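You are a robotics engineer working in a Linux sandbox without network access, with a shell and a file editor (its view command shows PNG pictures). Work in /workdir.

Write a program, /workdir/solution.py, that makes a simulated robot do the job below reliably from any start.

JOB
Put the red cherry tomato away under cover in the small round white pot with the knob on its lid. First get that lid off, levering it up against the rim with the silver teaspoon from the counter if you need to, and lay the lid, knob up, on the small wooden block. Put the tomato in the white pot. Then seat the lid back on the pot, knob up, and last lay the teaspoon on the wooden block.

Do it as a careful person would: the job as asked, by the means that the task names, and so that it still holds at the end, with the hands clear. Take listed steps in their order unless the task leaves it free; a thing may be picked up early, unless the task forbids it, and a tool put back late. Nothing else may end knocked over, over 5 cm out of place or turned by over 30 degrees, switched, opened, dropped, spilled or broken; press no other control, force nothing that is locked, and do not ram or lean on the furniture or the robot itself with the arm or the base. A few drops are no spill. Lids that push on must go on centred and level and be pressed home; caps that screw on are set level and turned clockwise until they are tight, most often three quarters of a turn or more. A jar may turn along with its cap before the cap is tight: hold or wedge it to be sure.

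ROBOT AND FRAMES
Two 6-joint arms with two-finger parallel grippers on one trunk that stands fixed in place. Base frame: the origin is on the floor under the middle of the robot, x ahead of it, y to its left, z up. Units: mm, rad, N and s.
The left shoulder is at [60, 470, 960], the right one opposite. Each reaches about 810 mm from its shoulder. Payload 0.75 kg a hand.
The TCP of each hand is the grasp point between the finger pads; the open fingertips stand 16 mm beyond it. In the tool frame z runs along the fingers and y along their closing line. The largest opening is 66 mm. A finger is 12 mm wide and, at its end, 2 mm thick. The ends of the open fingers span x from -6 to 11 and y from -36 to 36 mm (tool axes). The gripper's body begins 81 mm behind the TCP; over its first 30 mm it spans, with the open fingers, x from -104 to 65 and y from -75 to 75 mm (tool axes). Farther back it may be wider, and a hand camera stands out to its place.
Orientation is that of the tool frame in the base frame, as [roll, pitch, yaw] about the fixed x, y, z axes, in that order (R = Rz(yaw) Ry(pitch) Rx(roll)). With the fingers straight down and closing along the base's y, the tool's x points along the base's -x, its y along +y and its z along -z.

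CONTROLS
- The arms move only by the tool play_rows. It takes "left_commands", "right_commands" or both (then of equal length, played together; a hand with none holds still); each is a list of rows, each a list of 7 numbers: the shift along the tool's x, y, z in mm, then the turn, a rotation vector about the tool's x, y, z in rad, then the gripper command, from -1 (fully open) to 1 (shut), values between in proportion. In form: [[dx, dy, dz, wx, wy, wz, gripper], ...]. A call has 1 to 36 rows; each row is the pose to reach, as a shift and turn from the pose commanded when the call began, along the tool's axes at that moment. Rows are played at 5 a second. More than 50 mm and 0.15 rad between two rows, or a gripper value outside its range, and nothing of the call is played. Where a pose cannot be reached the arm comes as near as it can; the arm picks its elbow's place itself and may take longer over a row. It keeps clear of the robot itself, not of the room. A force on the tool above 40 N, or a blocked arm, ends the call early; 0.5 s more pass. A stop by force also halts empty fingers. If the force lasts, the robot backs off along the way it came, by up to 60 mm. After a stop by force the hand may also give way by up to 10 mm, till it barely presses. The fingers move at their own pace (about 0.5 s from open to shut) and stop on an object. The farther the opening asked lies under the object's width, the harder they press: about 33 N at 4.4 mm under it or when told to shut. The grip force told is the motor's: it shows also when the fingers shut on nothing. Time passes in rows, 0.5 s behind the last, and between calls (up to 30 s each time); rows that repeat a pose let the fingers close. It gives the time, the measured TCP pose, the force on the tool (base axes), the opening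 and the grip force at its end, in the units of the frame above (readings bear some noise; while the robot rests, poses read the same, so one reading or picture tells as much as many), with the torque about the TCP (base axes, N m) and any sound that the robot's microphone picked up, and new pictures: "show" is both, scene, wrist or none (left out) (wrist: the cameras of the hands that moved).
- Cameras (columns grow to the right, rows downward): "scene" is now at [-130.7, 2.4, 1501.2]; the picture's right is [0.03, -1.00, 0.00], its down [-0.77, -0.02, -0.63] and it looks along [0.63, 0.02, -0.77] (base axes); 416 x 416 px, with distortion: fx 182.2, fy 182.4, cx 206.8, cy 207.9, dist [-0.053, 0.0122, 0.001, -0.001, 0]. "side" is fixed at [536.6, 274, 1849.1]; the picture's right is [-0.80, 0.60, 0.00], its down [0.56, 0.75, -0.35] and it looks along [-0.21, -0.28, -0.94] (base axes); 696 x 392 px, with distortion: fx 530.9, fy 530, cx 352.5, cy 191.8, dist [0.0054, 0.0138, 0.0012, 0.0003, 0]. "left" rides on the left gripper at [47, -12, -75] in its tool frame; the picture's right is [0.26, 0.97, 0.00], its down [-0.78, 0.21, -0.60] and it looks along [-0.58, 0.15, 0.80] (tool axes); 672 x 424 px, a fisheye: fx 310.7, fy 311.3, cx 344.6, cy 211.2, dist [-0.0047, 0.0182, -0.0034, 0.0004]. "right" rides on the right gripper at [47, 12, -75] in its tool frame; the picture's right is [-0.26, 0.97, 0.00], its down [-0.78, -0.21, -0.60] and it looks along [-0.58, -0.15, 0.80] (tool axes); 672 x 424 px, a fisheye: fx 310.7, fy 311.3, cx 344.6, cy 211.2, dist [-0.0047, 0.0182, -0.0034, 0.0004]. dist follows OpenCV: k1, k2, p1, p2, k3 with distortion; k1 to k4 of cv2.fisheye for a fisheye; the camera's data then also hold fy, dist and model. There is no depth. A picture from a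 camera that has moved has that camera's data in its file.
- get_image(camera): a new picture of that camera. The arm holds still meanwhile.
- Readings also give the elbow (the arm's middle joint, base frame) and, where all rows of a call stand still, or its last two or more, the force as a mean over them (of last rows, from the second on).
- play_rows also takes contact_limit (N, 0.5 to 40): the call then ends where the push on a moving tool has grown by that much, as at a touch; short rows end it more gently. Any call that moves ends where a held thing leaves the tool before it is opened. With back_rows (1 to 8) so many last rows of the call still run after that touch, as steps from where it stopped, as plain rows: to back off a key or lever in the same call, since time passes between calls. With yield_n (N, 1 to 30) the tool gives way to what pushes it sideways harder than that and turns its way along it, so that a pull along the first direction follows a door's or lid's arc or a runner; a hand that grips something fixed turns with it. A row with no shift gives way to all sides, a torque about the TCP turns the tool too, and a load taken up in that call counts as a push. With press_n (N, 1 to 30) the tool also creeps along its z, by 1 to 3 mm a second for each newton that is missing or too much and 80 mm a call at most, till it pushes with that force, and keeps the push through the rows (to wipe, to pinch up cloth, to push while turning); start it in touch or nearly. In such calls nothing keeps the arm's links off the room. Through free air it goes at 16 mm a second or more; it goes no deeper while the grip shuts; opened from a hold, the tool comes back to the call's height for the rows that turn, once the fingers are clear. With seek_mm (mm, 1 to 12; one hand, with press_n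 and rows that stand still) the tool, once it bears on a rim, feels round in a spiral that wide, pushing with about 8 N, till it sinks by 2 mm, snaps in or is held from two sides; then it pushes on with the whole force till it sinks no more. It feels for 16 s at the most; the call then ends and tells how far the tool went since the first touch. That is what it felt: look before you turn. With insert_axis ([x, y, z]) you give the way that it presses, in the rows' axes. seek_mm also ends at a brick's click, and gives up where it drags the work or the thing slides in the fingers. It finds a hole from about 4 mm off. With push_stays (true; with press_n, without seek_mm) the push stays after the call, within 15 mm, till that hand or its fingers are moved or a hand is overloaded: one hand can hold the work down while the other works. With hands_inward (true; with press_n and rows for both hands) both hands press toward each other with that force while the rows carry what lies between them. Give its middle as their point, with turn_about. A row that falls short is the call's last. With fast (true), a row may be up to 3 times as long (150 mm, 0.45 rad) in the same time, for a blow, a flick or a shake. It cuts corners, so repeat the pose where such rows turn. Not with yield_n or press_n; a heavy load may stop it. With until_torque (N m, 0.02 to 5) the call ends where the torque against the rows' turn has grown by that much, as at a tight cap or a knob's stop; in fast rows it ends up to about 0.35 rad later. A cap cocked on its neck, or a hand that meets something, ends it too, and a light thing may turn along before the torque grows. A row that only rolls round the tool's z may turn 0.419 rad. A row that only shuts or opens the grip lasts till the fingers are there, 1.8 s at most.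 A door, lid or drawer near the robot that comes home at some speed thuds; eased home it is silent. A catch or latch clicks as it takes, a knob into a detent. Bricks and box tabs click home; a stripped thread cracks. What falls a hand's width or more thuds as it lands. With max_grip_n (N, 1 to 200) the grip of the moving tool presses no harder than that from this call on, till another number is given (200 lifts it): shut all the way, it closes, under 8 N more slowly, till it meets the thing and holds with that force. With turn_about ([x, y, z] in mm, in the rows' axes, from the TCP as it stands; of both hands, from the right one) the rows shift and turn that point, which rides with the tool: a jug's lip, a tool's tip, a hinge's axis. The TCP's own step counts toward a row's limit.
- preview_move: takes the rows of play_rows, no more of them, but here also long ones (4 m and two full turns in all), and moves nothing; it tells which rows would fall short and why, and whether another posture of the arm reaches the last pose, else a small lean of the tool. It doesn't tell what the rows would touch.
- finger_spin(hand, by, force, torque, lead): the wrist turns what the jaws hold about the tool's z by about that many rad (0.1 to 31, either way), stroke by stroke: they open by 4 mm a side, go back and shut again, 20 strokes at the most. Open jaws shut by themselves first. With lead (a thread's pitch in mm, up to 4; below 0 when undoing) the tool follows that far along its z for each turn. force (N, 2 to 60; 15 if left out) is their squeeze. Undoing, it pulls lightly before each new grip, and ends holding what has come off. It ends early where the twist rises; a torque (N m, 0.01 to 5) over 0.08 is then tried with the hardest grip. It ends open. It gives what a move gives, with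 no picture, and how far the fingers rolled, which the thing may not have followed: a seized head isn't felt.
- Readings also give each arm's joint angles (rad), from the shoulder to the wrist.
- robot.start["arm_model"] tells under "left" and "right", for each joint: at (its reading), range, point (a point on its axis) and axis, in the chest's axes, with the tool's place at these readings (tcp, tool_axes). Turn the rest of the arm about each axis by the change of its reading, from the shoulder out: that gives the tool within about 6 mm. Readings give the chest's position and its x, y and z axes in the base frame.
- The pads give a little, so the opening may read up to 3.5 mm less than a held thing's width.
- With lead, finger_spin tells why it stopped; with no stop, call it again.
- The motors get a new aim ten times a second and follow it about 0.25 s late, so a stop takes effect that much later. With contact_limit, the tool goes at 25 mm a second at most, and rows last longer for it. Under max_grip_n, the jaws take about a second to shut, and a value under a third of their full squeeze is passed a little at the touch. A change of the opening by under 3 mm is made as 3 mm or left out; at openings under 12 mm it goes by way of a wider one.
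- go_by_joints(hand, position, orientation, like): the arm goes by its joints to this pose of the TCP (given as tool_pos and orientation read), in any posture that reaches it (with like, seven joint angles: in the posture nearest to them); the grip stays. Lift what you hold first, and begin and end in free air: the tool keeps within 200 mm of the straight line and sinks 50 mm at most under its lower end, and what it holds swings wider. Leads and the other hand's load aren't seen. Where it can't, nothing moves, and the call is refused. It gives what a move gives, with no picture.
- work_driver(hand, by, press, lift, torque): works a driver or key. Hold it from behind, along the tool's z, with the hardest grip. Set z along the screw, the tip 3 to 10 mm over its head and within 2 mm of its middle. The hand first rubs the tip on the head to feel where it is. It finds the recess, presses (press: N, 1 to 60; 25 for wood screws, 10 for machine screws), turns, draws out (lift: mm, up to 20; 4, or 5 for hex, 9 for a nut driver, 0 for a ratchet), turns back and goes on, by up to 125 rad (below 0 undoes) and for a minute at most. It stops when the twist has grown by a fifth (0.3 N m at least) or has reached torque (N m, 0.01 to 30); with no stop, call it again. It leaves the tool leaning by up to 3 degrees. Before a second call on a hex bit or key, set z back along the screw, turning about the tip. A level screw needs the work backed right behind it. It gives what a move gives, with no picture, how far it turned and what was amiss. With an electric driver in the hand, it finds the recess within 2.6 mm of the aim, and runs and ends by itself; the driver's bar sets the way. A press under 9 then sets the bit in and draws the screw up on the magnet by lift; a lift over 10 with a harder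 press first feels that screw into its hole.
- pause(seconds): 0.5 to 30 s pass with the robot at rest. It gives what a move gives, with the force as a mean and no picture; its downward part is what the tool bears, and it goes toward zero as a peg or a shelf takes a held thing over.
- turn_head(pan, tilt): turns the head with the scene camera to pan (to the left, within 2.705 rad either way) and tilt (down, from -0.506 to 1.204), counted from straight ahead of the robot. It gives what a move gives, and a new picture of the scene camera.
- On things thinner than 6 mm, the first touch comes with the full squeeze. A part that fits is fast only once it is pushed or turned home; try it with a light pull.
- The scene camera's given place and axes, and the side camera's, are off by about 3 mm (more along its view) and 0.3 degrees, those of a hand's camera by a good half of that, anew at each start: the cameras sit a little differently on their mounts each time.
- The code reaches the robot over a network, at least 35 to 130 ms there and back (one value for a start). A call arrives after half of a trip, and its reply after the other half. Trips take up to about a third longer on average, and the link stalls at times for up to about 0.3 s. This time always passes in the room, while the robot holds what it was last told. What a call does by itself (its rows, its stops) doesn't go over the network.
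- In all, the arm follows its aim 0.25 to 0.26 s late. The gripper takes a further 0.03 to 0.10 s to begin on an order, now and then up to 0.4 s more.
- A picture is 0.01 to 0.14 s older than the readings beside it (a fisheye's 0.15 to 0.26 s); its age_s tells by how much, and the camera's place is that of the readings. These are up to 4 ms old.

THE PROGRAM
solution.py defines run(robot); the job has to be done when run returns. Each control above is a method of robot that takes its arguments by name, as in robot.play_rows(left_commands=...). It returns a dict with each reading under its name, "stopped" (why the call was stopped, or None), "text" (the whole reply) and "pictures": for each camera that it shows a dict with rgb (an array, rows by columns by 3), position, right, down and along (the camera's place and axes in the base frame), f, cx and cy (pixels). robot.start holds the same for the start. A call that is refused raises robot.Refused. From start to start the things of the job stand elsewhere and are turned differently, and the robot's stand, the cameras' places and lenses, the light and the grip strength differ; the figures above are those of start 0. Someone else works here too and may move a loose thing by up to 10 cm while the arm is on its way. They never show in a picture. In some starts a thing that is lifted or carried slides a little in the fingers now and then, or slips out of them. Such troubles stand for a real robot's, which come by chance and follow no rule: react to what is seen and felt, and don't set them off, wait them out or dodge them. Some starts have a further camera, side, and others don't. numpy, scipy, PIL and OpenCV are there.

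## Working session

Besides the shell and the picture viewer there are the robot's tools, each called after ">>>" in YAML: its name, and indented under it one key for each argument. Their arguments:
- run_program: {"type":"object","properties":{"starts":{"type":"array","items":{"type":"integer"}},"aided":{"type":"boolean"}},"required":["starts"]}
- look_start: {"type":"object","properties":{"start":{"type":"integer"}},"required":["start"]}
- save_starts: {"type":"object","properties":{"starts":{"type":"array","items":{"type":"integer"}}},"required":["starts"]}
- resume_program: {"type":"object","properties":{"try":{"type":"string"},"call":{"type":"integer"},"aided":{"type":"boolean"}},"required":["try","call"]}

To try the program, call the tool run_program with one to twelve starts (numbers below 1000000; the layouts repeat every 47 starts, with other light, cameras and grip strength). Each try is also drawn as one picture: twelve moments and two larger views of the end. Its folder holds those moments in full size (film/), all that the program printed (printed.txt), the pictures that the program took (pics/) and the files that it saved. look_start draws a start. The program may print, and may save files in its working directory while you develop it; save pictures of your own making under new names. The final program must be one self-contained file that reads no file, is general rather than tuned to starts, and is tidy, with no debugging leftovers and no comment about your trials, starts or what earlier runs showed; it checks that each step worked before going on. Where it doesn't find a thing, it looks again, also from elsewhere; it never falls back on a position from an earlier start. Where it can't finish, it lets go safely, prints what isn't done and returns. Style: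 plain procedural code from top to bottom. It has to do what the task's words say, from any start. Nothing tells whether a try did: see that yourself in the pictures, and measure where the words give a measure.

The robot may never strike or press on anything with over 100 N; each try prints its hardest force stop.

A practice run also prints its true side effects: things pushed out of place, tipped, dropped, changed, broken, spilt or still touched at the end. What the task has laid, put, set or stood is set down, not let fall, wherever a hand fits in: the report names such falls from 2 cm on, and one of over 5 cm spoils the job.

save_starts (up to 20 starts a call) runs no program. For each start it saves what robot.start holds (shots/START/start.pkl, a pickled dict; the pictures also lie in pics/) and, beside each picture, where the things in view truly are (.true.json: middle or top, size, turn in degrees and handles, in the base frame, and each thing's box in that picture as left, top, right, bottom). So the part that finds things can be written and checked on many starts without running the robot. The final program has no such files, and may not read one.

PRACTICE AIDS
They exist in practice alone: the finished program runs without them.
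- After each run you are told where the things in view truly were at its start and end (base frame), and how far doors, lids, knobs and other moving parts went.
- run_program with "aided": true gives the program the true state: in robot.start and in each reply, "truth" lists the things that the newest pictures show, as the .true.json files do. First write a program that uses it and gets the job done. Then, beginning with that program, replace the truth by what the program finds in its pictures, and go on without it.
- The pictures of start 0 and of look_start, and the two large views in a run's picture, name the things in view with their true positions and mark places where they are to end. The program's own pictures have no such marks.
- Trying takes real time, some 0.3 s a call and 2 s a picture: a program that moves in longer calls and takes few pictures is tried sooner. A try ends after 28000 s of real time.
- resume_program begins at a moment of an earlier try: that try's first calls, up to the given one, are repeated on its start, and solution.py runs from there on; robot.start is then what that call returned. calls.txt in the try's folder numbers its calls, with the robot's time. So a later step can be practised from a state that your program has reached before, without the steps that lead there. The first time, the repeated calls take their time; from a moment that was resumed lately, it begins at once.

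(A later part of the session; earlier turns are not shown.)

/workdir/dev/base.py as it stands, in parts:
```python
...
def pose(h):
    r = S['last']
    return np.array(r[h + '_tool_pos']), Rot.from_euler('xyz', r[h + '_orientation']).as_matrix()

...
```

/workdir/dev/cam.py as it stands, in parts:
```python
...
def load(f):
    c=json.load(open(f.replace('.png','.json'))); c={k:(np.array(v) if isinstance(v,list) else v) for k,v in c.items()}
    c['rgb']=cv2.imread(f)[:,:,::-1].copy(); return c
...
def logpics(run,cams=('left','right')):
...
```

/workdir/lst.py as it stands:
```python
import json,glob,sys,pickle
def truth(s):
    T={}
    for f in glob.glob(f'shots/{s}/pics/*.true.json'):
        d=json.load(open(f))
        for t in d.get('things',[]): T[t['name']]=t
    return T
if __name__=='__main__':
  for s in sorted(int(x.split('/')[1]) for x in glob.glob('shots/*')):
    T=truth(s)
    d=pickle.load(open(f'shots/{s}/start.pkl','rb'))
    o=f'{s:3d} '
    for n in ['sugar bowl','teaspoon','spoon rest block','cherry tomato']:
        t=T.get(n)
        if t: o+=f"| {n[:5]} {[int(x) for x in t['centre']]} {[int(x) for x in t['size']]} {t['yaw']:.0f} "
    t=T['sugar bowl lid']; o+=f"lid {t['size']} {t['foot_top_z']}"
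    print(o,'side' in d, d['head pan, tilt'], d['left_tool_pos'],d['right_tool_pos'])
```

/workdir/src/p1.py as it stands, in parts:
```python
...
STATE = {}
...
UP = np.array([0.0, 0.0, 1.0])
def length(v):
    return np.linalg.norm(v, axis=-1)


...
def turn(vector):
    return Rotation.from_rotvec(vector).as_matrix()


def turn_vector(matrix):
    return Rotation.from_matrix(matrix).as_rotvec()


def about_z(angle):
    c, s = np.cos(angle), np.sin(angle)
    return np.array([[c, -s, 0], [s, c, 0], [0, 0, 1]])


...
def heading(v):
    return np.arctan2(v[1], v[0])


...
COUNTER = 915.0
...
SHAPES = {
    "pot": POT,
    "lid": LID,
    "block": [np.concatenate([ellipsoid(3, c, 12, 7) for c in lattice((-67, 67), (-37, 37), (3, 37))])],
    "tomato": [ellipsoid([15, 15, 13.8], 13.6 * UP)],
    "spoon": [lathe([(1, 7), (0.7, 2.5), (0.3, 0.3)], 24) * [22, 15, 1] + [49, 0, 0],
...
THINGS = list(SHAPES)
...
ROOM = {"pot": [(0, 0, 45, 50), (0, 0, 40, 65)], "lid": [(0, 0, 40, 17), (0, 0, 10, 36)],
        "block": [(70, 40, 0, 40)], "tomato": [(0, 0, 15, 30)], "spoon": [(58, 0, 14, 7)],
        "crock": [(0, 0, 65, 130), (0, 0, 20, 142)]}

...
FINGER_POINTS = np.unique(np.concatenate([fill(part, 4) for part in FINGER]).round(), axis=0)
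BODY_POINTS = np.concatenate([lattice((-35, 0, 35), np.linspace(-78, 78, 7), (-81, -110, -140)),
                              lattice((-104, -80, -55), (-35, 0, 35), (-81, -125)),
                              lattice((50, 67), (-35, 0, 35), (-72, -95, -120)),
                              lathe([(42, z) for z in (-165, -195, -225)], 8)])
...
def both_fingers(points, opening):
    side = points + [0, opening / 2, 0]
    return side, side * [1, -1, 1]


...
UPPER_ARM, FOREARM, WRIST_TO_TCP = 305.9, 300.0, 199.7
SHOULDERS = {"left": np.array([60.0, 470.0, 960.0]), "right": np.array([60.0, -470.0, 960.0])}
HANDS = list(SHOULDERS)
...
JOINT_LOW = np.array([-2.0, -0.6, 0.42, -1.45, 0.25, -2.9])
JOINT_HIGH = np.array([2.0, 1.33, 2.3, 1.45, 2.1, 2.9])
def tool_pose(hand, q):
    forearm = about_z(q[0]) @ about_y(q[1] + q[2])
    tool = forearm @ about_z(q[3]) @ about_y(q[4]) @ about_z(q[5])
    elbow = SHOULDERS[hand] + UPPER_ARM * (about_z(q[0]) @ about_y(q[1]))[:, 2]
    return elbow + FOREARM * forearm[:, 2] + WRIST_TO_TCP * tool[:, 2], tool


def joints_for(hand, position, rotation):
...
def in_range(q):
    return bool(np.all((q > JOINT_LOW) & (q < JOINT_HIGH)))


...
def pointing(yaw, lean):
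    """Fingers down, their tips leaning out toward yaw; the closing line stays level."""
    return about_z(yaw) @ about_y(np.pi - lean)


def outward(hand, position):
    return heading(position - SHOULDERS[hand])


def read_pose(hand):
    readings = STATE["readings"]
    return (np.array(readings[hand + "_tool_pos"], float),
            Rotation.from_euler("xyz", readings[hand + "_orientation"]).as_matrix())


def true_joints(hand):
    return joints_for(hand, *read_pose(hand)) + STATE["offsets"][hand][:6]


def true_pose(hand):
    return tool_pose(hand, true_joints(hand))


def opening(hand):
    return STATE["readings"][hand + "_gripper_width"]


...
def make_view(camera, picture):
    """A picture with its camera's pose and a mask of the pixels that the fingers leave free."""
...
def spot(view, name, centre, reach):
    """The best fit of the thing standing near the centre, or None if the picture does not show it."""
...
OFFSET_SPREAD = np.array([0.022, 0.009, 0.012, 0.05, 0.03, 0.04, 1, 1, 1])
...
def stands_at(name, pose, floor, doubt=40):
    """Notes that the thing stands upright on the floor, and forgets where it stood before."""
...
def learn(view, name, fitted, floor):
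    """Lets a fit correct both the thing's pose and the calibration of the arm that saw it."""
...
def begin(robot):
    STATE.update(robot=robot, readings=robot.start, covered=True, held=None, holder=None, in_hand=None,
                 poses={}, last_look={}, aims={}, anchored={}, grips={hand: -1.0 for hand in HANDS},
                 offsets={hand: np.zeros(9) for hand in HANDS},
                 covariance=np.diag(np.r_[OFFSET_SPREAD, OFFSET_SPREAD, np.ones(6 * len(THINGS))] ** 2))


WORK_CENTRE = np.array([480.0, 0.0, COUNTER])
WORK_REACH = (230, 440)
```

View /workdir/start0/pics/000_side.png

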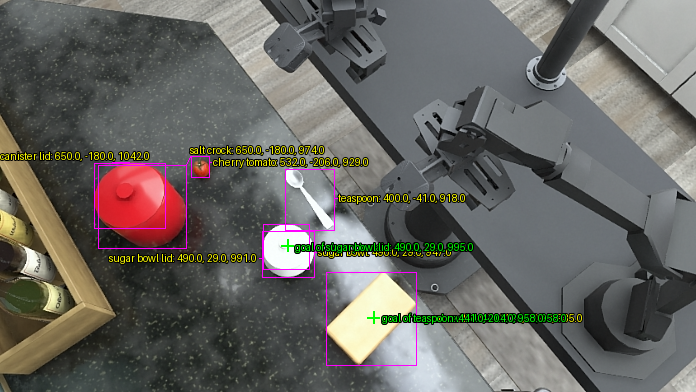

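```bash
cd /workdir; cat > dev/tv2.py <<'EOF'
import sys,time,pickle; sys.path.insert(0,'/workdir/dev'); sys.path.insert(0,'/workdir')
exec(open('/workdir/src/p1.py').read())
from cam import logpics
import types
np.set_printoptions(suppress=True,linewidth=200)
NM={'pot':'sugar bowl','block':'spoon rest block','tomato':'cherry tomato','spoon':'teaspoon','crock':'salt crock'}
run=sys.argv[1]
L=pickle.load(open(f'/workdir/runs/{run}/log.pkl','rb'))
start=L[0][1]
begin(types.SimpleNamespace(start=start))
T={}
for t,r in L:
    for x in r.get('truth') or []: T.setdefault(x['name'],x)
v=make_view('scene',start['pictures']['scene'])
for n in ['pot','block','tomato','crock','spoon']:
    f=spot(v,n,WORK_CENTRE,WORK_REACH)
    if f: learn(v,n,f,COUNTER)
def errs(): return ' '.join(f"{n}{(STATE['poses'][n][0][:2]-T[NM[n]]['centre'][:2]).round(1)}" for n in STATE['poses'])
print(errs())
for i,c in enumerate(logpics(run)):
    STATE['readings']=c['state']
    v=make_view(c['name'],c); o=f"{i:2d} {c['name']:5s} z{read_pose(c['name'])[0][2]:.0f}"; t0=time.time()
    for n in ['pot','block','tomato','spoon']:
        if n not in STATE['poses']: continue
        f=spot(v,n,STATE['poses'][n][0],(35,35))
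        if f is None: o+=f' | {n} -';continue
        ok=learn(v,n,f,COUNTER)
        o+=f" | {n} q{f['quality']:.2f} s{f['share']:.1f} {(STATE['poses'][n][0][:2]-T[NM[n]]['centre'][:2]).round(1)}"+('' if ok else ' REJ')
    print(o,(STATE['offsets'][c['name']]*([1000]*6+[1]*3)).round(),round(time.time()-t0,1),flush=True)
EOF
python3 dev/tv2.py 004_start0; python3 dev/tv2.py 004_start3
```

```text
pot[4.6 7.9] block[4.2 9.4] tomato[3.2 8.8] spoon[4.  8.3]
 0 right z1166 | pot q0.86 s0.3 [4.1 6.6] | block q0.88 s0.4 [ 3.9 10.2] | tomato q0.77 s1.0 [1.3 7.3] | spoon q0.95 s0.6 [2.7 7. ] [  3.   1.  -1.   2. -17. -26.  -0.   0.   0.] 0.2
 1 left  z1167 | pot q0.96 s0.6 [5.  6.6] | block q1.00 s1.0 [2.9 6.5] | tomato - | spoon - [ 11.  -0.   2. -38.  17.  -2.  -0.   0.   0.] 0.2
 2 left  z1052 | pot - | block q0.91 s0.4 [2.9 3.7] | tomato - | spoon - [ 35.  -4.  -6. -64.  19.  14.  -0.   0.  -0.] 0.2
 3 left  z1093 | pot q0.99 s1.0 [4.8 5.1] | block q0.96 s0.8 [2.2 3.6] | tomato q1.00 s1.0 [5.7 5.8] | spoon q0.98 s1.0 [4.5 3.7] [ 37.  -4.  -5. -68.  19.  17.   0.   1.  -0.] 0.2
 4 left  z1083 | pot - | block q0.97 s0.7 [1.6 2.7] | tomato q0.95 s1.0 [6.4 5.2] | spoon q0.98 s1.0 [4.9 2.6] [ 37.  -4.  -5. -70.  18.  17.   0.   1.  -0.] 0.2
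 5 left  z1101 | pot q0.98 s0.8 [4.2 4. ] | block q0.88 s0.4 [1.8 3. ] | tomato q0.91 s1.0 [7.1 4.4] | spoon q0.93 s0.5 [5.2 2.5] [ 38.  -3.  -6. -69.  18.  20.   0.   1.  -0.] 0.3
 6 left  z1117 | pot q1.00 s1.0 [4.1 4.1] | block q0.95 s1.0 [1.6 3.1] | tomato q0.91 s1.0 [6.9 4.6] | spoon - [ 38.  -3.  -5. -69.  18.  19.   0.   1.  -0.] 0.2
 7 left  z1120 | pot q0.96 s0.7 [3.7 4.3] | block q0.98 s0.8 [1.5 3.1] | tomato - | spoon q0.90 s0.4 [5.1 2.5] [ 38.  -3.  -4. -71.  18.  17.   0.   1.  -0.] 0.2
 8 left  z1047 | pot - | block q0.97 s0.8 [1.6 3. ] | tomato - | spoon - [ 37.  -3.  -4. -70.  18.  17.   0.   1.  -0.] 0.2
 9 left  z1042 | pot q0.96 s0.6 [3.9 4.2] | block q1.00 s1.0 [1.7 3.1] | tomato q0.89 s1.0 [6.8 4.7] | spoon q0.97 s1.0 [5.2 2.3] [ 38.  -3.  -4. -71.  17.  18.   0.   1.  -0.] 0.3
10 left  z1074 | pot q0.96 s0.6 [4.2 3.9] | block q0.94 s0.7 [1.9 3.1] | tomato q0.89 s0.5 [7.3 4. ] | spoon - [ 39.  -4.  -3. -70.  17.  22.   0.   1.  -0.] 0.2
11 left  z1061 | pot q0.95 s0.6 [4.3 3.8] | block q0.97 s1.0 [1.9 3. ] | tomato - | spoon - [ 40.  -3.  -5. -71.  18.  20.   0.   1.  -0.] 0.2
12 left  z1075 | pot q1.00 s1.0 [4.3 3.9] | block q0.98 s0.9 [2.  2.9] | tomato q0.78 s1.0 [7.4 4.2] | spoon q0.97 s0.9 [5.5 2. ] [ 39.  -3.  -5. -72.  17.  19.   0.   1.  -0.] 0.2
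13 left  z1073 | pot q0.87 s0.3 [4.4 3.7] | block q0.99 s0.9 [2. 3.] | tomato q0.76 s1.0 [7.6 4.1] | spoon q0.98 s1.0 [5.6 2.1] [ 39.  -3.  -5. -72.  17.  19.   0.   1.  -0.] 0.3
14 left  z1109 | pot - | block q0.91 s0.4 [2.2 2.9] | tomato - | spoon - [ 39.  -3.  -5. -71.  18.  20.   0.   1.  -0.] 0.2
15 left  z1064 | pot q0.90 s0.4 [4.6 3.6] | block q0.93 s0.7 [2.3 2.9] | tomato - | spoon q0.79 s0.2 [5.8 2. ] [ 39.  -3.  -6. -71.  18.  21.   0.   1.  -0.] 0.2
16 right z1076 | pot q0.99 s1.0 [2.4 1.4] | block q0.92 s0.5 [1.  1.1] | tomato q0.93 s0.6 [3.9 1.7] | spoon q0.95 s0.6 [2.5 0.1] [ -1.   1.  -0.   2.  -7. -30.  -1.  -0.   0.] 0.2
17 right z1114 | pot - | block - | tomato q0.86 s1.0 [3.1 1.3] | spoon q0.98 s0.8 [2.3 0.1] [ -1.   2.  -4.   3.  -7. -29.  -0.  -0.   0.] 0.2
18 right z1116 | pot q0.95 s0.6 [1.5 1. ] | block q1.00 s1.0 [0.4 0.5] | tomato q0.77 s1.0 [2.4 0.8] | spoon q1.00 s1.0 [ 1.7 -0.1] [ -2.   0.  -3.   5.  -3. -28.  -0.  -0.   0.] 0.2
19 right z1066 | pot q0.98 s0.8 [1.2 0.8] | block q0.96 s0.6 [0.3 0.6] | tomato - | spoon q0.86 s0.3 [ 1.7 -0. ] [ -2.   1.  -3.   5.  -3. -27.  -0.  -0.   0.] 0.2
20 right z1072 | pot - | block - | tomato q0.71 s1.0 [1.7 0.6] | spoon - [ -2.   2.  -4.   3.  -4. -26.  -0.   0.  -0.] 0.2
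21 right z1093 | pot q1.00 s1.0 [0.7 0.6] | block - | tomato q0.77 s1.0 [1.3 0.7] | spoon q1.00 s1.0 [ 1.1 -0.1] [ -2.   1.  -4.   5.  -1. -27.  -0.   0.  -0.] 0.2
22 right z1053 | pot - | block - | tomato q0.77 s0.6 [1.1 0.5] | spoon q0.96 s0.7 [1.1 0.1] [ -2.   1.  -4.   4.  -1. -27.  -0.  -0.  -0.] 0.2
23 right z1071 | pot q0.97 s0.7 [0.7 0.6] | block - | tomato q0.90 s1.0 [1.  0.4] | spoon q0.86 s0.3 [0.9 0. ] [ -2.   1.  -5.   6.  -2. -26.  -0.  -0.  -0.] 0.2
pot[-1.9  2.1] block[-0.9  2.2] tomato[-3.6  3.1] crock[-5.4  2.4] spoon[-2.3  2.5]
 0 right z1158 | pot - | block - | tomato - | spoon - [0. 0. 0. 0. 0. 0. 0. 0. 0.] 0.2
 1 left  z1166 | pot q0.98 s0.8 [-0.2  0.7] | block q0.97 s0.8 [1.1 1.5] | tomato - | spoon - [ -1.  -1.   1. -25.  12. -31.   0.   0.   0.] 0.2
 2 left  z1053 | pot - | block q0.95 s0.8 [ 0.5 -1.1] | tomato - | spoon - [ 19.  -7.  -8. -49.  18. -17.   0.   0.  -0.] 0.2
 3 left  z1094 | pot q0.99 s1.0 [-0.7 -0.1] | block q0.96 s0.8 [ 0.3 -0.6] | tomato q1.00 s1.0 [-2.8  4. ] | spoon q0.91 s0.8 [-1.5  0.6] [ 19.  -6.  -6. -46.  17. -21.   1.   0.  -0.] 0.2
 4 left  z1082 | pot - | block q0.90 s0.5 [-0.1 -1.3] | tomato q0.89 s1.0 [-2.5  3.7] | spoon q0.99 s0.9 [-0.7  0.1] [ 18.  -7.  -6. -45.  19. -24.   1.   0.  -0.] 0.2
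 5 left  z1102 | pot q0.97 s0.8 [-1.4 -0.8] | block q0.86 s0.3 [-0.4 -1.1] | tomato - | spoon - [ 20.  -7.  -5. -45.  16. -21.   1.   0.  -0.] 0.2
 6 left  z1118 | pot q1.00 s1.0 [-1.2 -0.7] | block q0.95 s0.9 [-0.5 -1.1] | tomato q0.88 s1.0 [-2.1  2.7] | spoon - [ 18.  -8.  -2. -45.  10. -21.   1.   0.  -1.] 0.2
 7 left  z1121 | pot q0.97 s0.7 [-1.3 -0.5] | block q0.94 s0.8 [-1.  -1.1] | tomato - | spoon q0.87 s0.3 [-0.1  0.1] [ 18.  -8.   3. -49.  11. -21.   1.   1.  -1.] 0.2
 8 left  z1047 | pot - | block q0.98 s1.0 [-1.  -1.2] | tomato - | spoon - [ 18.  -9.   3. -48.  10. -22.   1.   1.  -1.] 0.2
 9 left  z1043 | pot q0.93 s0.6 [-1.4 -0.6] | block q0.95 s0.8 [-0.9 -1.3] | tomato q0.94 s1.0 [-1.9  2.1] | spoon q1.00 s1.0 [ 0.  -0.6] [ 17.  -8.   2. -47.  11. -24.   1.   1.  -1.] 0.2
10 left  z1074 | pot q0.96 s0.6 [-1.1 -0.6] | block q0.95 s0.9 [-1.  -1.1] | tomato - | spoon q0.88 s0.4 [ 0.1 -0.8] [ 17.  -9.   3. -47.  10. -21.   1.   0.  -1.] 0.2
11 left  z1062 | pot q0.96 s0.7 [-1.  -0.8] | block q0.97 s1.0 [-0.8 -1.1] | tomato - | spoon - [ 17.  -9.   2. -48.   9. -22.   1.   1.  -1.] 0.2
12 left  z1074 | pot q0.97 s0.9 [-1.  -0.8] | block q0.96 s0.9 [-0.8 -1.2] | tomato - | spoon q0.98 s0.8 [ 0.2 -1.4] [ 17.  -8.   2. -48.  10. -22.   1.   1.  -1.] 0.2
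13 left  z1074 | pot q0.86 s0.3 [-0.9 -0.9] | block q0.94 s0.7 [-0.8 -1.1] | tomato - | spoon q1.00 s1.0 [ 0.2 -1.4] [ 17.  -9.   2. -47.   8. -22.   1.   1.  -1.] 0.2
14 left  z1110 | pot q0.84 s0.3 [-0.9 -0.8] | block q0.93 s0.6 [-0.8 -1. ] | tomato - | spoon - [ 17.  -9.   3. -48.   9. -21.   1.   1.  -1.] 0.2
15 left  z1064 | pot q0.91 s0.4 [-0.8 -0.8] | block q0.98 s0.8 [-0.7 -1. ] | tomato - | spoon - [ 17.  -9.   3. -48.  10. -21.   1.   1.  -1.] 0.2
16 right z1077 | pot q0.98 s1.0 [-1.  -1.1] | block q0.88 s0.5 [-0.7 -1.2] | tomato - | spoon q0.93 s0.5 [ 0.1 -1.2] [ 34.  -4.  -8. -52. -41.  -4.  -0.   0.   0.] 0.2
17 right z1114 | pot - | block - | tomato q0.82 s1.0 [-1.3  0.2] | spoon q0.94 s0.5 [ 0.  -1.1] [ 34.  -4.  -6. -54. -44.  -5.   0.   0.   0.] 0.2
18 right z1115 | pot q0.95 s0.7 [ 0.7 -0.2] | block q0.99 s1.0 [0.1 0.2] | tomato q0.74 s0.5 [1.9 2.1] | spoon q0.97 s0.7 [2.4 0.5] [ 36.  -4.  -6. -53. -55.  -4.  -0.   0.   0.] 0.2
19 right z1066 | pot q0.95 s0.9 [1.9 1. ] | block q0.96 s1.0 [0.7 1.4] | tomato - | spoon q0.85 s0.3 [3.3 1. ] [ 35.  -1.  -7. -56. -54.  -8.  -0.   0.  -0.] 0.2
20 right z1074 | pot - | block - | tomato - | spoon q0.87 s0.3 [3.4 1.2] [ 35.  -1.  -6. -58. -53.  -7.  -0.   0.   0.] 0.2
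21 right z1093 | pot q1.00 s1.0 [2.9 1.8] | block - | tomato q0.79 s1.0 [4.9 3.5] | spoon q0.99 s1.0 [4.5 1.8] [ 39.  -1.  -8. -62. -59.  -5.  -0.   0.   0.] 0.2
22 right z1053 | pot - | block - | tomato q0.78 s1.0 [5.4 3.6] | spoon q0.98 s0.8 [4.9 2.2] [ 39.  -1.  -7. -64. -60.  -6.  -0.   0.   0.] 0.2
23 right z1072 | pot q0.94 s0.6 [3.4 2.5] | block - | tomato q0.85 s0.6 [5.8 3.3] | spoon q0.93 s0.5 [4.7 2. ] [ 40.  -1.  -8. -63. -59.  -6.  -0.  -0.   0.] 0.2
```

```bash
cd /workdir; cat > src/p2.py <<'EOF'


# ---------------------------------------------------------------- room round the hand

def hand_points(pose, gap, loaded=False):
    points = np.concatenate([*both_fingers(FINGER_POINTS, gap), BODY_POINTS])
    if loaded and STATE["held"]:
        load = np.concatenate(SHAPES[STATE["held"]])[::3]
        points = np.concatenate([points, STATE["in_hand"][0] + load @ STATE["in_hand"][1].T])
    return pose[0] + points @ pose[1].T


def clearance(points, ignore=()):
    """The least distance from the points to the things that stand on the counter."""
    least = np.inf
    for name, (origin, rotation) in STATE["poses"].items():
        if name in ignore or name == STATE["held"]:
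            continue
        local = (points - origin) @ rotation
        boxes = ROOM[name] + (ROOM["cover"] if name == "pot" and STATE["covered"] else [])
        for half_length, half_width, radius, height in boxes:
            beside = length(np.maximum(abs(local[:, :2]) - [half_length, half_width], 0)) - radius
            least = min(least, np.hypot(np.maximum(beside, 0), np.maximum(local[:, 2] - height, 0)).min())
    return least


def raised(pose, height):
    return pose[0] + height * UP, pose[1]


def shifted(pose, along_tool):
    return pose[0] + pose[1] @ along_tool, pose[1]


# ---------------------------------------------------------------- moving

def note(reply):
    STATE["readings"] = {**STATE["readings"], **reply}
    if reply["stopped"]:
        raise RuntimeError("the arm was stopped: " + str(reply["stopped"]))


def read_joints(hand):
    return joints_for(hand, *read_pose(hand))


def friction_lag(q, sense):
    """How far each joint's aim must lie from its place before it starts to move in this sense."""
    reach = UPPER_ARM * np.sin(q[1]) + FOREARM * np.sin(q[1] + q[2])
    return np.where(sense > 0, [2, -5, 0, 2, 2.5, 2.5], [-2, -0.085 * reach, -14, -2, -2.5, -2.5]) / 1000


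def send(hand, aims, **options):
    """Plays joint aims as rows, each counted from the aim that stood when its call began."""
    for first in range(0, len(aims), 20):
        position, rotation = tool_pose(hand, STATE["aims"][hand])
        poses = [tool_pose(hand, aim) for aim in aims[first:first + 20]]
        rows = [np.r_[(p - position) @ rotation, turn_vector(rotation.T @ r), STATE["grips"][hand]].tolist()
                for p, r in poses]
        note(STATE["robot"].play_rows(**{hand + "_commands": rows}, **options))
        STATE["aims"][hand] = aims[first:first + 20][-1]


def pieces(hand, start, goal, step, turn_step):
    (p0, r0), (p1, r1) = tool_pose(hand, start), tool_pose(hand, goal)
    angle = max(length(turn_vector(r0.T @ r1)), abs(goal - start).max())
    count = int(1 + max(length(p1 - p0) / step, angle / turn_step))
    return np.arange(1, count + 1) / count


def follow(hand, path):
    """Moves through true joint angles, aiming past each of them by the lag that friction causes."""
    at, sense, aims = read_joints(hand), STATE["senses"][hand], [STATE["aims"][hand]]
    extra = np.clip(aims[0] - at - friction_lag(at, sense), -0.02, 0.02)
    for q in np.array(path) - STATE["offsets"][hand][:6]:
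        reverses = (q - at) * sense < -0.001
        sense, extra = np.where(reverses, -sense, sense), np.where(reverses, 0, extra)
        at = np.where((q - at) * sense > 0, q, at)
        last, aim = aims[-1], at + friction_lag(at, sense) + extra
        aims += [last + share * (aim - last) for share in pieces(hand, last, aim, 45, 0.11)]
    STATE["senses"][hand] = sense
    send(hand, aims[1:] + aims[-1:] * 2)


def nearest_joints(hand, pose):
    return np.clip(joints_for(hand, *pose), JOINT_LOW - 0.05, JOINT_HIGH + 0.05)


def line(hand, start, goal, step):
    """Joint angles that take the TCP along a straight line, as far as the arm's reach allows."""
    p0, p1 = tool_pose(hand, start)[0], tool_pose(hand, goal)[0]
    return [nearest_joints(hand, (p0 + share * (p1 - p0), tool_pose(hand, start + share * (goal - start))[1]))
            for share in pieces(hand, start, goal, step, 0.08)]


def go(hand, pose, step=10, within=None):
    """Moves straight to the pose, and corrects what is left of the way until it is within so many mm."""
    goal = nearest_joints(hand, pose)
    for _ in range(6 if within else 1):
        follow(hand, line(hand, true_joints(hand), goal, step))
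        if within and length(true_pose(hand)[0] - tool_pose(hand, goal)[0]) < within:
            break


def travel(hand, pose):
    """Moves to the pose through free air, no higher than it takes to clear everything on the way."""
    ends = [true_pose(hand), tool_pose(hand, nearest_joints(hand, pose))]

    def room(at):
        points = hand_points(at, opening(hand), loaded=True)
        return min(clearance(points), points[:, 2].min() - COUNTER)

    needed = min(18, room(ends[0]) - 1, room(ends[1]) - 1)
    for height in (0, *(max(end[0][2] for end in ends) + np.arange(0, 200, 15))):
        corners = [ends[0], *(raised(end, height - end[0][2]) for end in ends if end[0][2] < height), ends[1]]
        corners = [nearest_joints(hand, corner) for corner in corners]
        path = [q for start, goal in zip(corners, corners[1:]) for q in line(hand, start, goal, 25)]
        rooms = np.array([room(tool_pose(hand, q)) for q in path])
        from_ends = np.array([min(length(tool_pose(hand, q)[0] - end[0]) for end in ends) for q in path])
        if np.all(rooms > np.minimum(needed + 0.3 * from_ends, 18)):
            break
    follow(hand, path)


def park(hand):
    """Takes the hand aside, out of the head camera's way; going by joints makes its aim known."""
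    position, rotation = np.array([290.0, 0.96 * SHOULDERS[hand][1], 1155.0]), pointing(0, 0)
    if length(true_pose(hand)[0] - position) > 40 or not STATE["anchored"][hand]:
        travel(hand, (position, rotation))
        note(STATE["robot"].go_by_joints(hand=hand, position=position.tolist(),
                                         orientation=Rotation.from_matrix(rotation).as_euler("xyz").tolist()))
        STATE["aims"][hand], STATE["anchored"][hand] = joints_for(hand, position, rotation), True


def set_fingers(hand, gap, force=25):
    STATE["grips"][hand] = float(np.clip(1 - gap / 33, -1, 1))
    send(hand, [STATE["aims"][hand]] * (4 if gap else 10), max_grip_n=force)


def touch_down(hand, pose):
    """Lowers the hand to the pose and on until it is borne up; gives its height over the pose then."""
    go(hand, raised(pose, 9), within=0.9)
    for height in np.arange(4, -15, -3):
        go(hand, raised(pose, height))
        reached = true_pose(hand)[0][2] - pose[0][2]
        if reached - height > 4:
            return reached
    return None
EOF
python3 - <<'EOF'
import re
s=open('/workdir/src/p1.py').read()
s=s.replace('''        "crock": [(0, 0, 65, 130), (0, 0, 20, 142)]}''','''        "crock": [(0, 0, 65, 130), (0, 0, 20, 142)], "cover": [(0, 0, 40, 75), (0, 0, 10, 94)]}''')
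s=s.replace('''                 poses={}, last_look={}, aims={}, anchored={}, grips={hand: -1.0 for hand in HANDS},
                 offsets={hand: np.zeros(9) for hand in HANDS},
                 covariance=np.diag(np.r_[OFFSET_SPREAD, OFFSET_SPREAD, np.ones(6 * len(THINGS))] ** 2))
''','''                 poses={}, last_look={}, anchored=dict.fromkeys(HANDS, False), grips=dict.fromkeys(HANDS, -1.0),
                 senses=dict.fromkeys(HANDS, np.ones(6)), offsets=dict.fromkeys(HANDS, np.zeros(9)),
                 covariance=np.diag(np.r_[OFFSET_SPREAD, OFFSET_SPREAD, np.ones(6 * len(THINGS))] ** 2))
    STATE["aims"] = {hand: joints_for(hand, *read_pose(hand)) for hand in HANDS}
''')
open('/workdir/src/p1.py','w').write(s)
EOF
cat > dev/feas.py <<'EOF'
import sys,time,pickle; sys.path.insert(0,'/workdir/dev'); sys.path.insert(0,'/workdir')
exec(open('/workdir/src/p1.py').read()); exec(open('/workdir/src/p2.py').read())
from lst import truth
import types
np.set_printoptions(suppress=True,linewidth=200)
NM={'pot':'sugar bowl','block':'spoon rest block','tomato':'cherry tomato','spoon':'teaspoon','crock':'salt crock'}
for s in range(20):
    d=pickle.load(open(f'/workdir/shots/{s}/start.pkl','rb'));T=truth(s)
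    begin(types.SimpleNamespace(start=d))
    for n in NM:
        if NM[n] in T: t=T[NM[n]]; stands_at(n,(np.array(t['centre']),about_z(np.radians(t['yaw']))),COUNTER)
    P=STATE['poses']; o=f"{s:2d} sp{P['spoon'][0][:2].round()} {np.degrees(heading(P['spoon'][1][:,0])):4.0f} blk {np.degrees(heading(P['block'][1][:,0])):4.0f}"
    for h in HANDS:
        best=None
        for side in (0,5,-5,10,-10):
            for lean in sorted(range(-30,45,5),key=abs):
                for fl in (0,np.pi):
                    R=pointing(heading(P['spoon'][1][:,0])+fl,np.radians(lean))
                    R=turn(P['spoon'][1][:,0]*np.radians(side))@R
                    p=P['spoon'][0]-R@[2,0,17]+2*UP
                    q=joints_for(h,p,R)
                    if in_range(q) and q[2]>0.5 and best is None and clearance(hand_points((p,R),25),['spoon','tomato'])>5:
                        ok=[]
                        for dy in (-20,0,20,160,180,200):
                            M=P['block'][1]@about_z(np.radians(dy))@P['spoon'][1].T
                            ok.append(in_range(joints_for(h,P['block'][0]+40*UP+M@(p-P['spoon'][0]),M@R)))
                        if h=='right' or any(ok): best=(side,lean,round(q[2],2),sum(ok))
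        o+=f' | {h} {best}'
    for h in HANDS:
        for lean in range(0,70,2):
            R=pointing(outward(h,P['pot'][0]),np.radians(lean)); p=P['pot'][0]+65*UP+R@[0,0,10]
            if joints_for(h,p,R)[2]>0.55: break
        o+=f' | pot lean {lean}'
    print(o)
EOF
python3 dev/feas.py
```

```text
 0 sp[400. -41.]  -90 blk    8 | left (5, -15, np.float64(0.59), 6) | right (0, 0, np.float64(0.66), 0) | pot lean 22 | pot lean 34
 1 sp[446. -64.]   19 blk  113 | left None | right (0, 0, np.float64(0.53), 0) | pot lean 32 | pot lean 46
 2 sp[335.   1.]  -78 blk  -21 | left (0, 0, np.float64(0.67), 4) | right (0, 0, np.float64(0.68), 0) | pot lean 10 | pot lean 28
 3 sp[428. -53.] -163 blk -100 | left None | right (0, 0, np.float64(0.58), 0) | pot lean 18 | pot lean 40
 4 sp[405.  44.]  -95 blk   54 | left (0, 0, np.float64(0.63), 6) | right (0, -20, np.float64(0.63), 0) | pot lean 8 | pot lean 52
 5 sp[379.  13.]  -99 blk  -82 | left (0, 0, np.float64(0.53), 6) | right (0, -5, np.float64(0.52), 0) | pot lean 2 | pot lean 46
 6 sp[476. -61.]  104 blk    1 | left (-10, -30, np.float64(0.6), 4) | right (0, -15, np.float64(0.58), 0) | pot lean 24 | pot lean 56
 7 sp[367. -83.]  167 blk  -72 | left (0, -30, np.float64(0.55), 5) | right (0, 0, np.float64(1.06), 0) | pot lean 2 | pot lean 24
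 8 sp[400.  23.]  -90 blk  162 | left (0, 0, np.float64(0.51), 5) | right (0, -15, np.float64(0.63), 0) | pot lean 10 | pot lean 50
 9 sp[439. -44.] -175 blk -101 | left (5, 35, np.float64(0.52), 6) | right (0, -5, np.float64(0.57), 0) | pot lean 12 | pot lean 44
10 sp[481. -70.]  -90 blk -162 | left None | right (0, -10, np.float64(0.59), 0) | pot lean 46 | pot lean 46
11 sp[390. -34.]  -54 blk -166 | left (0, 15, np.float64(0.66), 6) | right (0, 0, np.float64(0.66), 0) | pot lean 0 | pot lean 44
12 sp[380. -27.] -140 blk -108 | left (10, 0, np.float64(0.59), 6) | right (0, 0, np.float64(0.68), 0) | pot lean 0 | pot lean 52
13 sp[400. -43.]  -58 blk  -85 | left (0, 15, np.float64(0.52), 6) | right (0, 0, np.float64(0.67), 0) | pot lean 2 | pot lean 46
14 sp[385.  58.]  -98 blk  180 | left (0, 0, np.float64(0.83), 5) | right (0, -20, np.float64(0.65), 0) | pot lean 4 | pot lean 60
15 sp[325.  30.]  -90 blk  168 | left (0, 0, np.float64(0.91), 5) | right (0, -5, np.float64(0.65), 0) | pot lean 0 | pot lean 38
16 sp[446. -25.] -172 blk   13 | left (0, 40, np.float64(0.53), 4) | right (0, -10, np.float64(0.53), 0) | pot lean 14 | pot lean 44
17 sp[354. -37.] -168 blk -163 | left (0, -25, np.float64(0.54), 6) | right (0, 0, np.float64(0.87), 0) | pot lean 8 | pot lean 30
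18 sp[326.  15.]   97 blk   85 | left (0, 0, np.float64(0.84), 6) | right (0, 0, np.float64(0.57), 0) | pot lean 0 | pot lean 40
19 sp[368. -52.] -161 blk  -74 | left (10, -10, np.float64(0.5), 6) | right (0, 0, np.float64(0.9), 0) | pot lean 0 | pot lean 50
```

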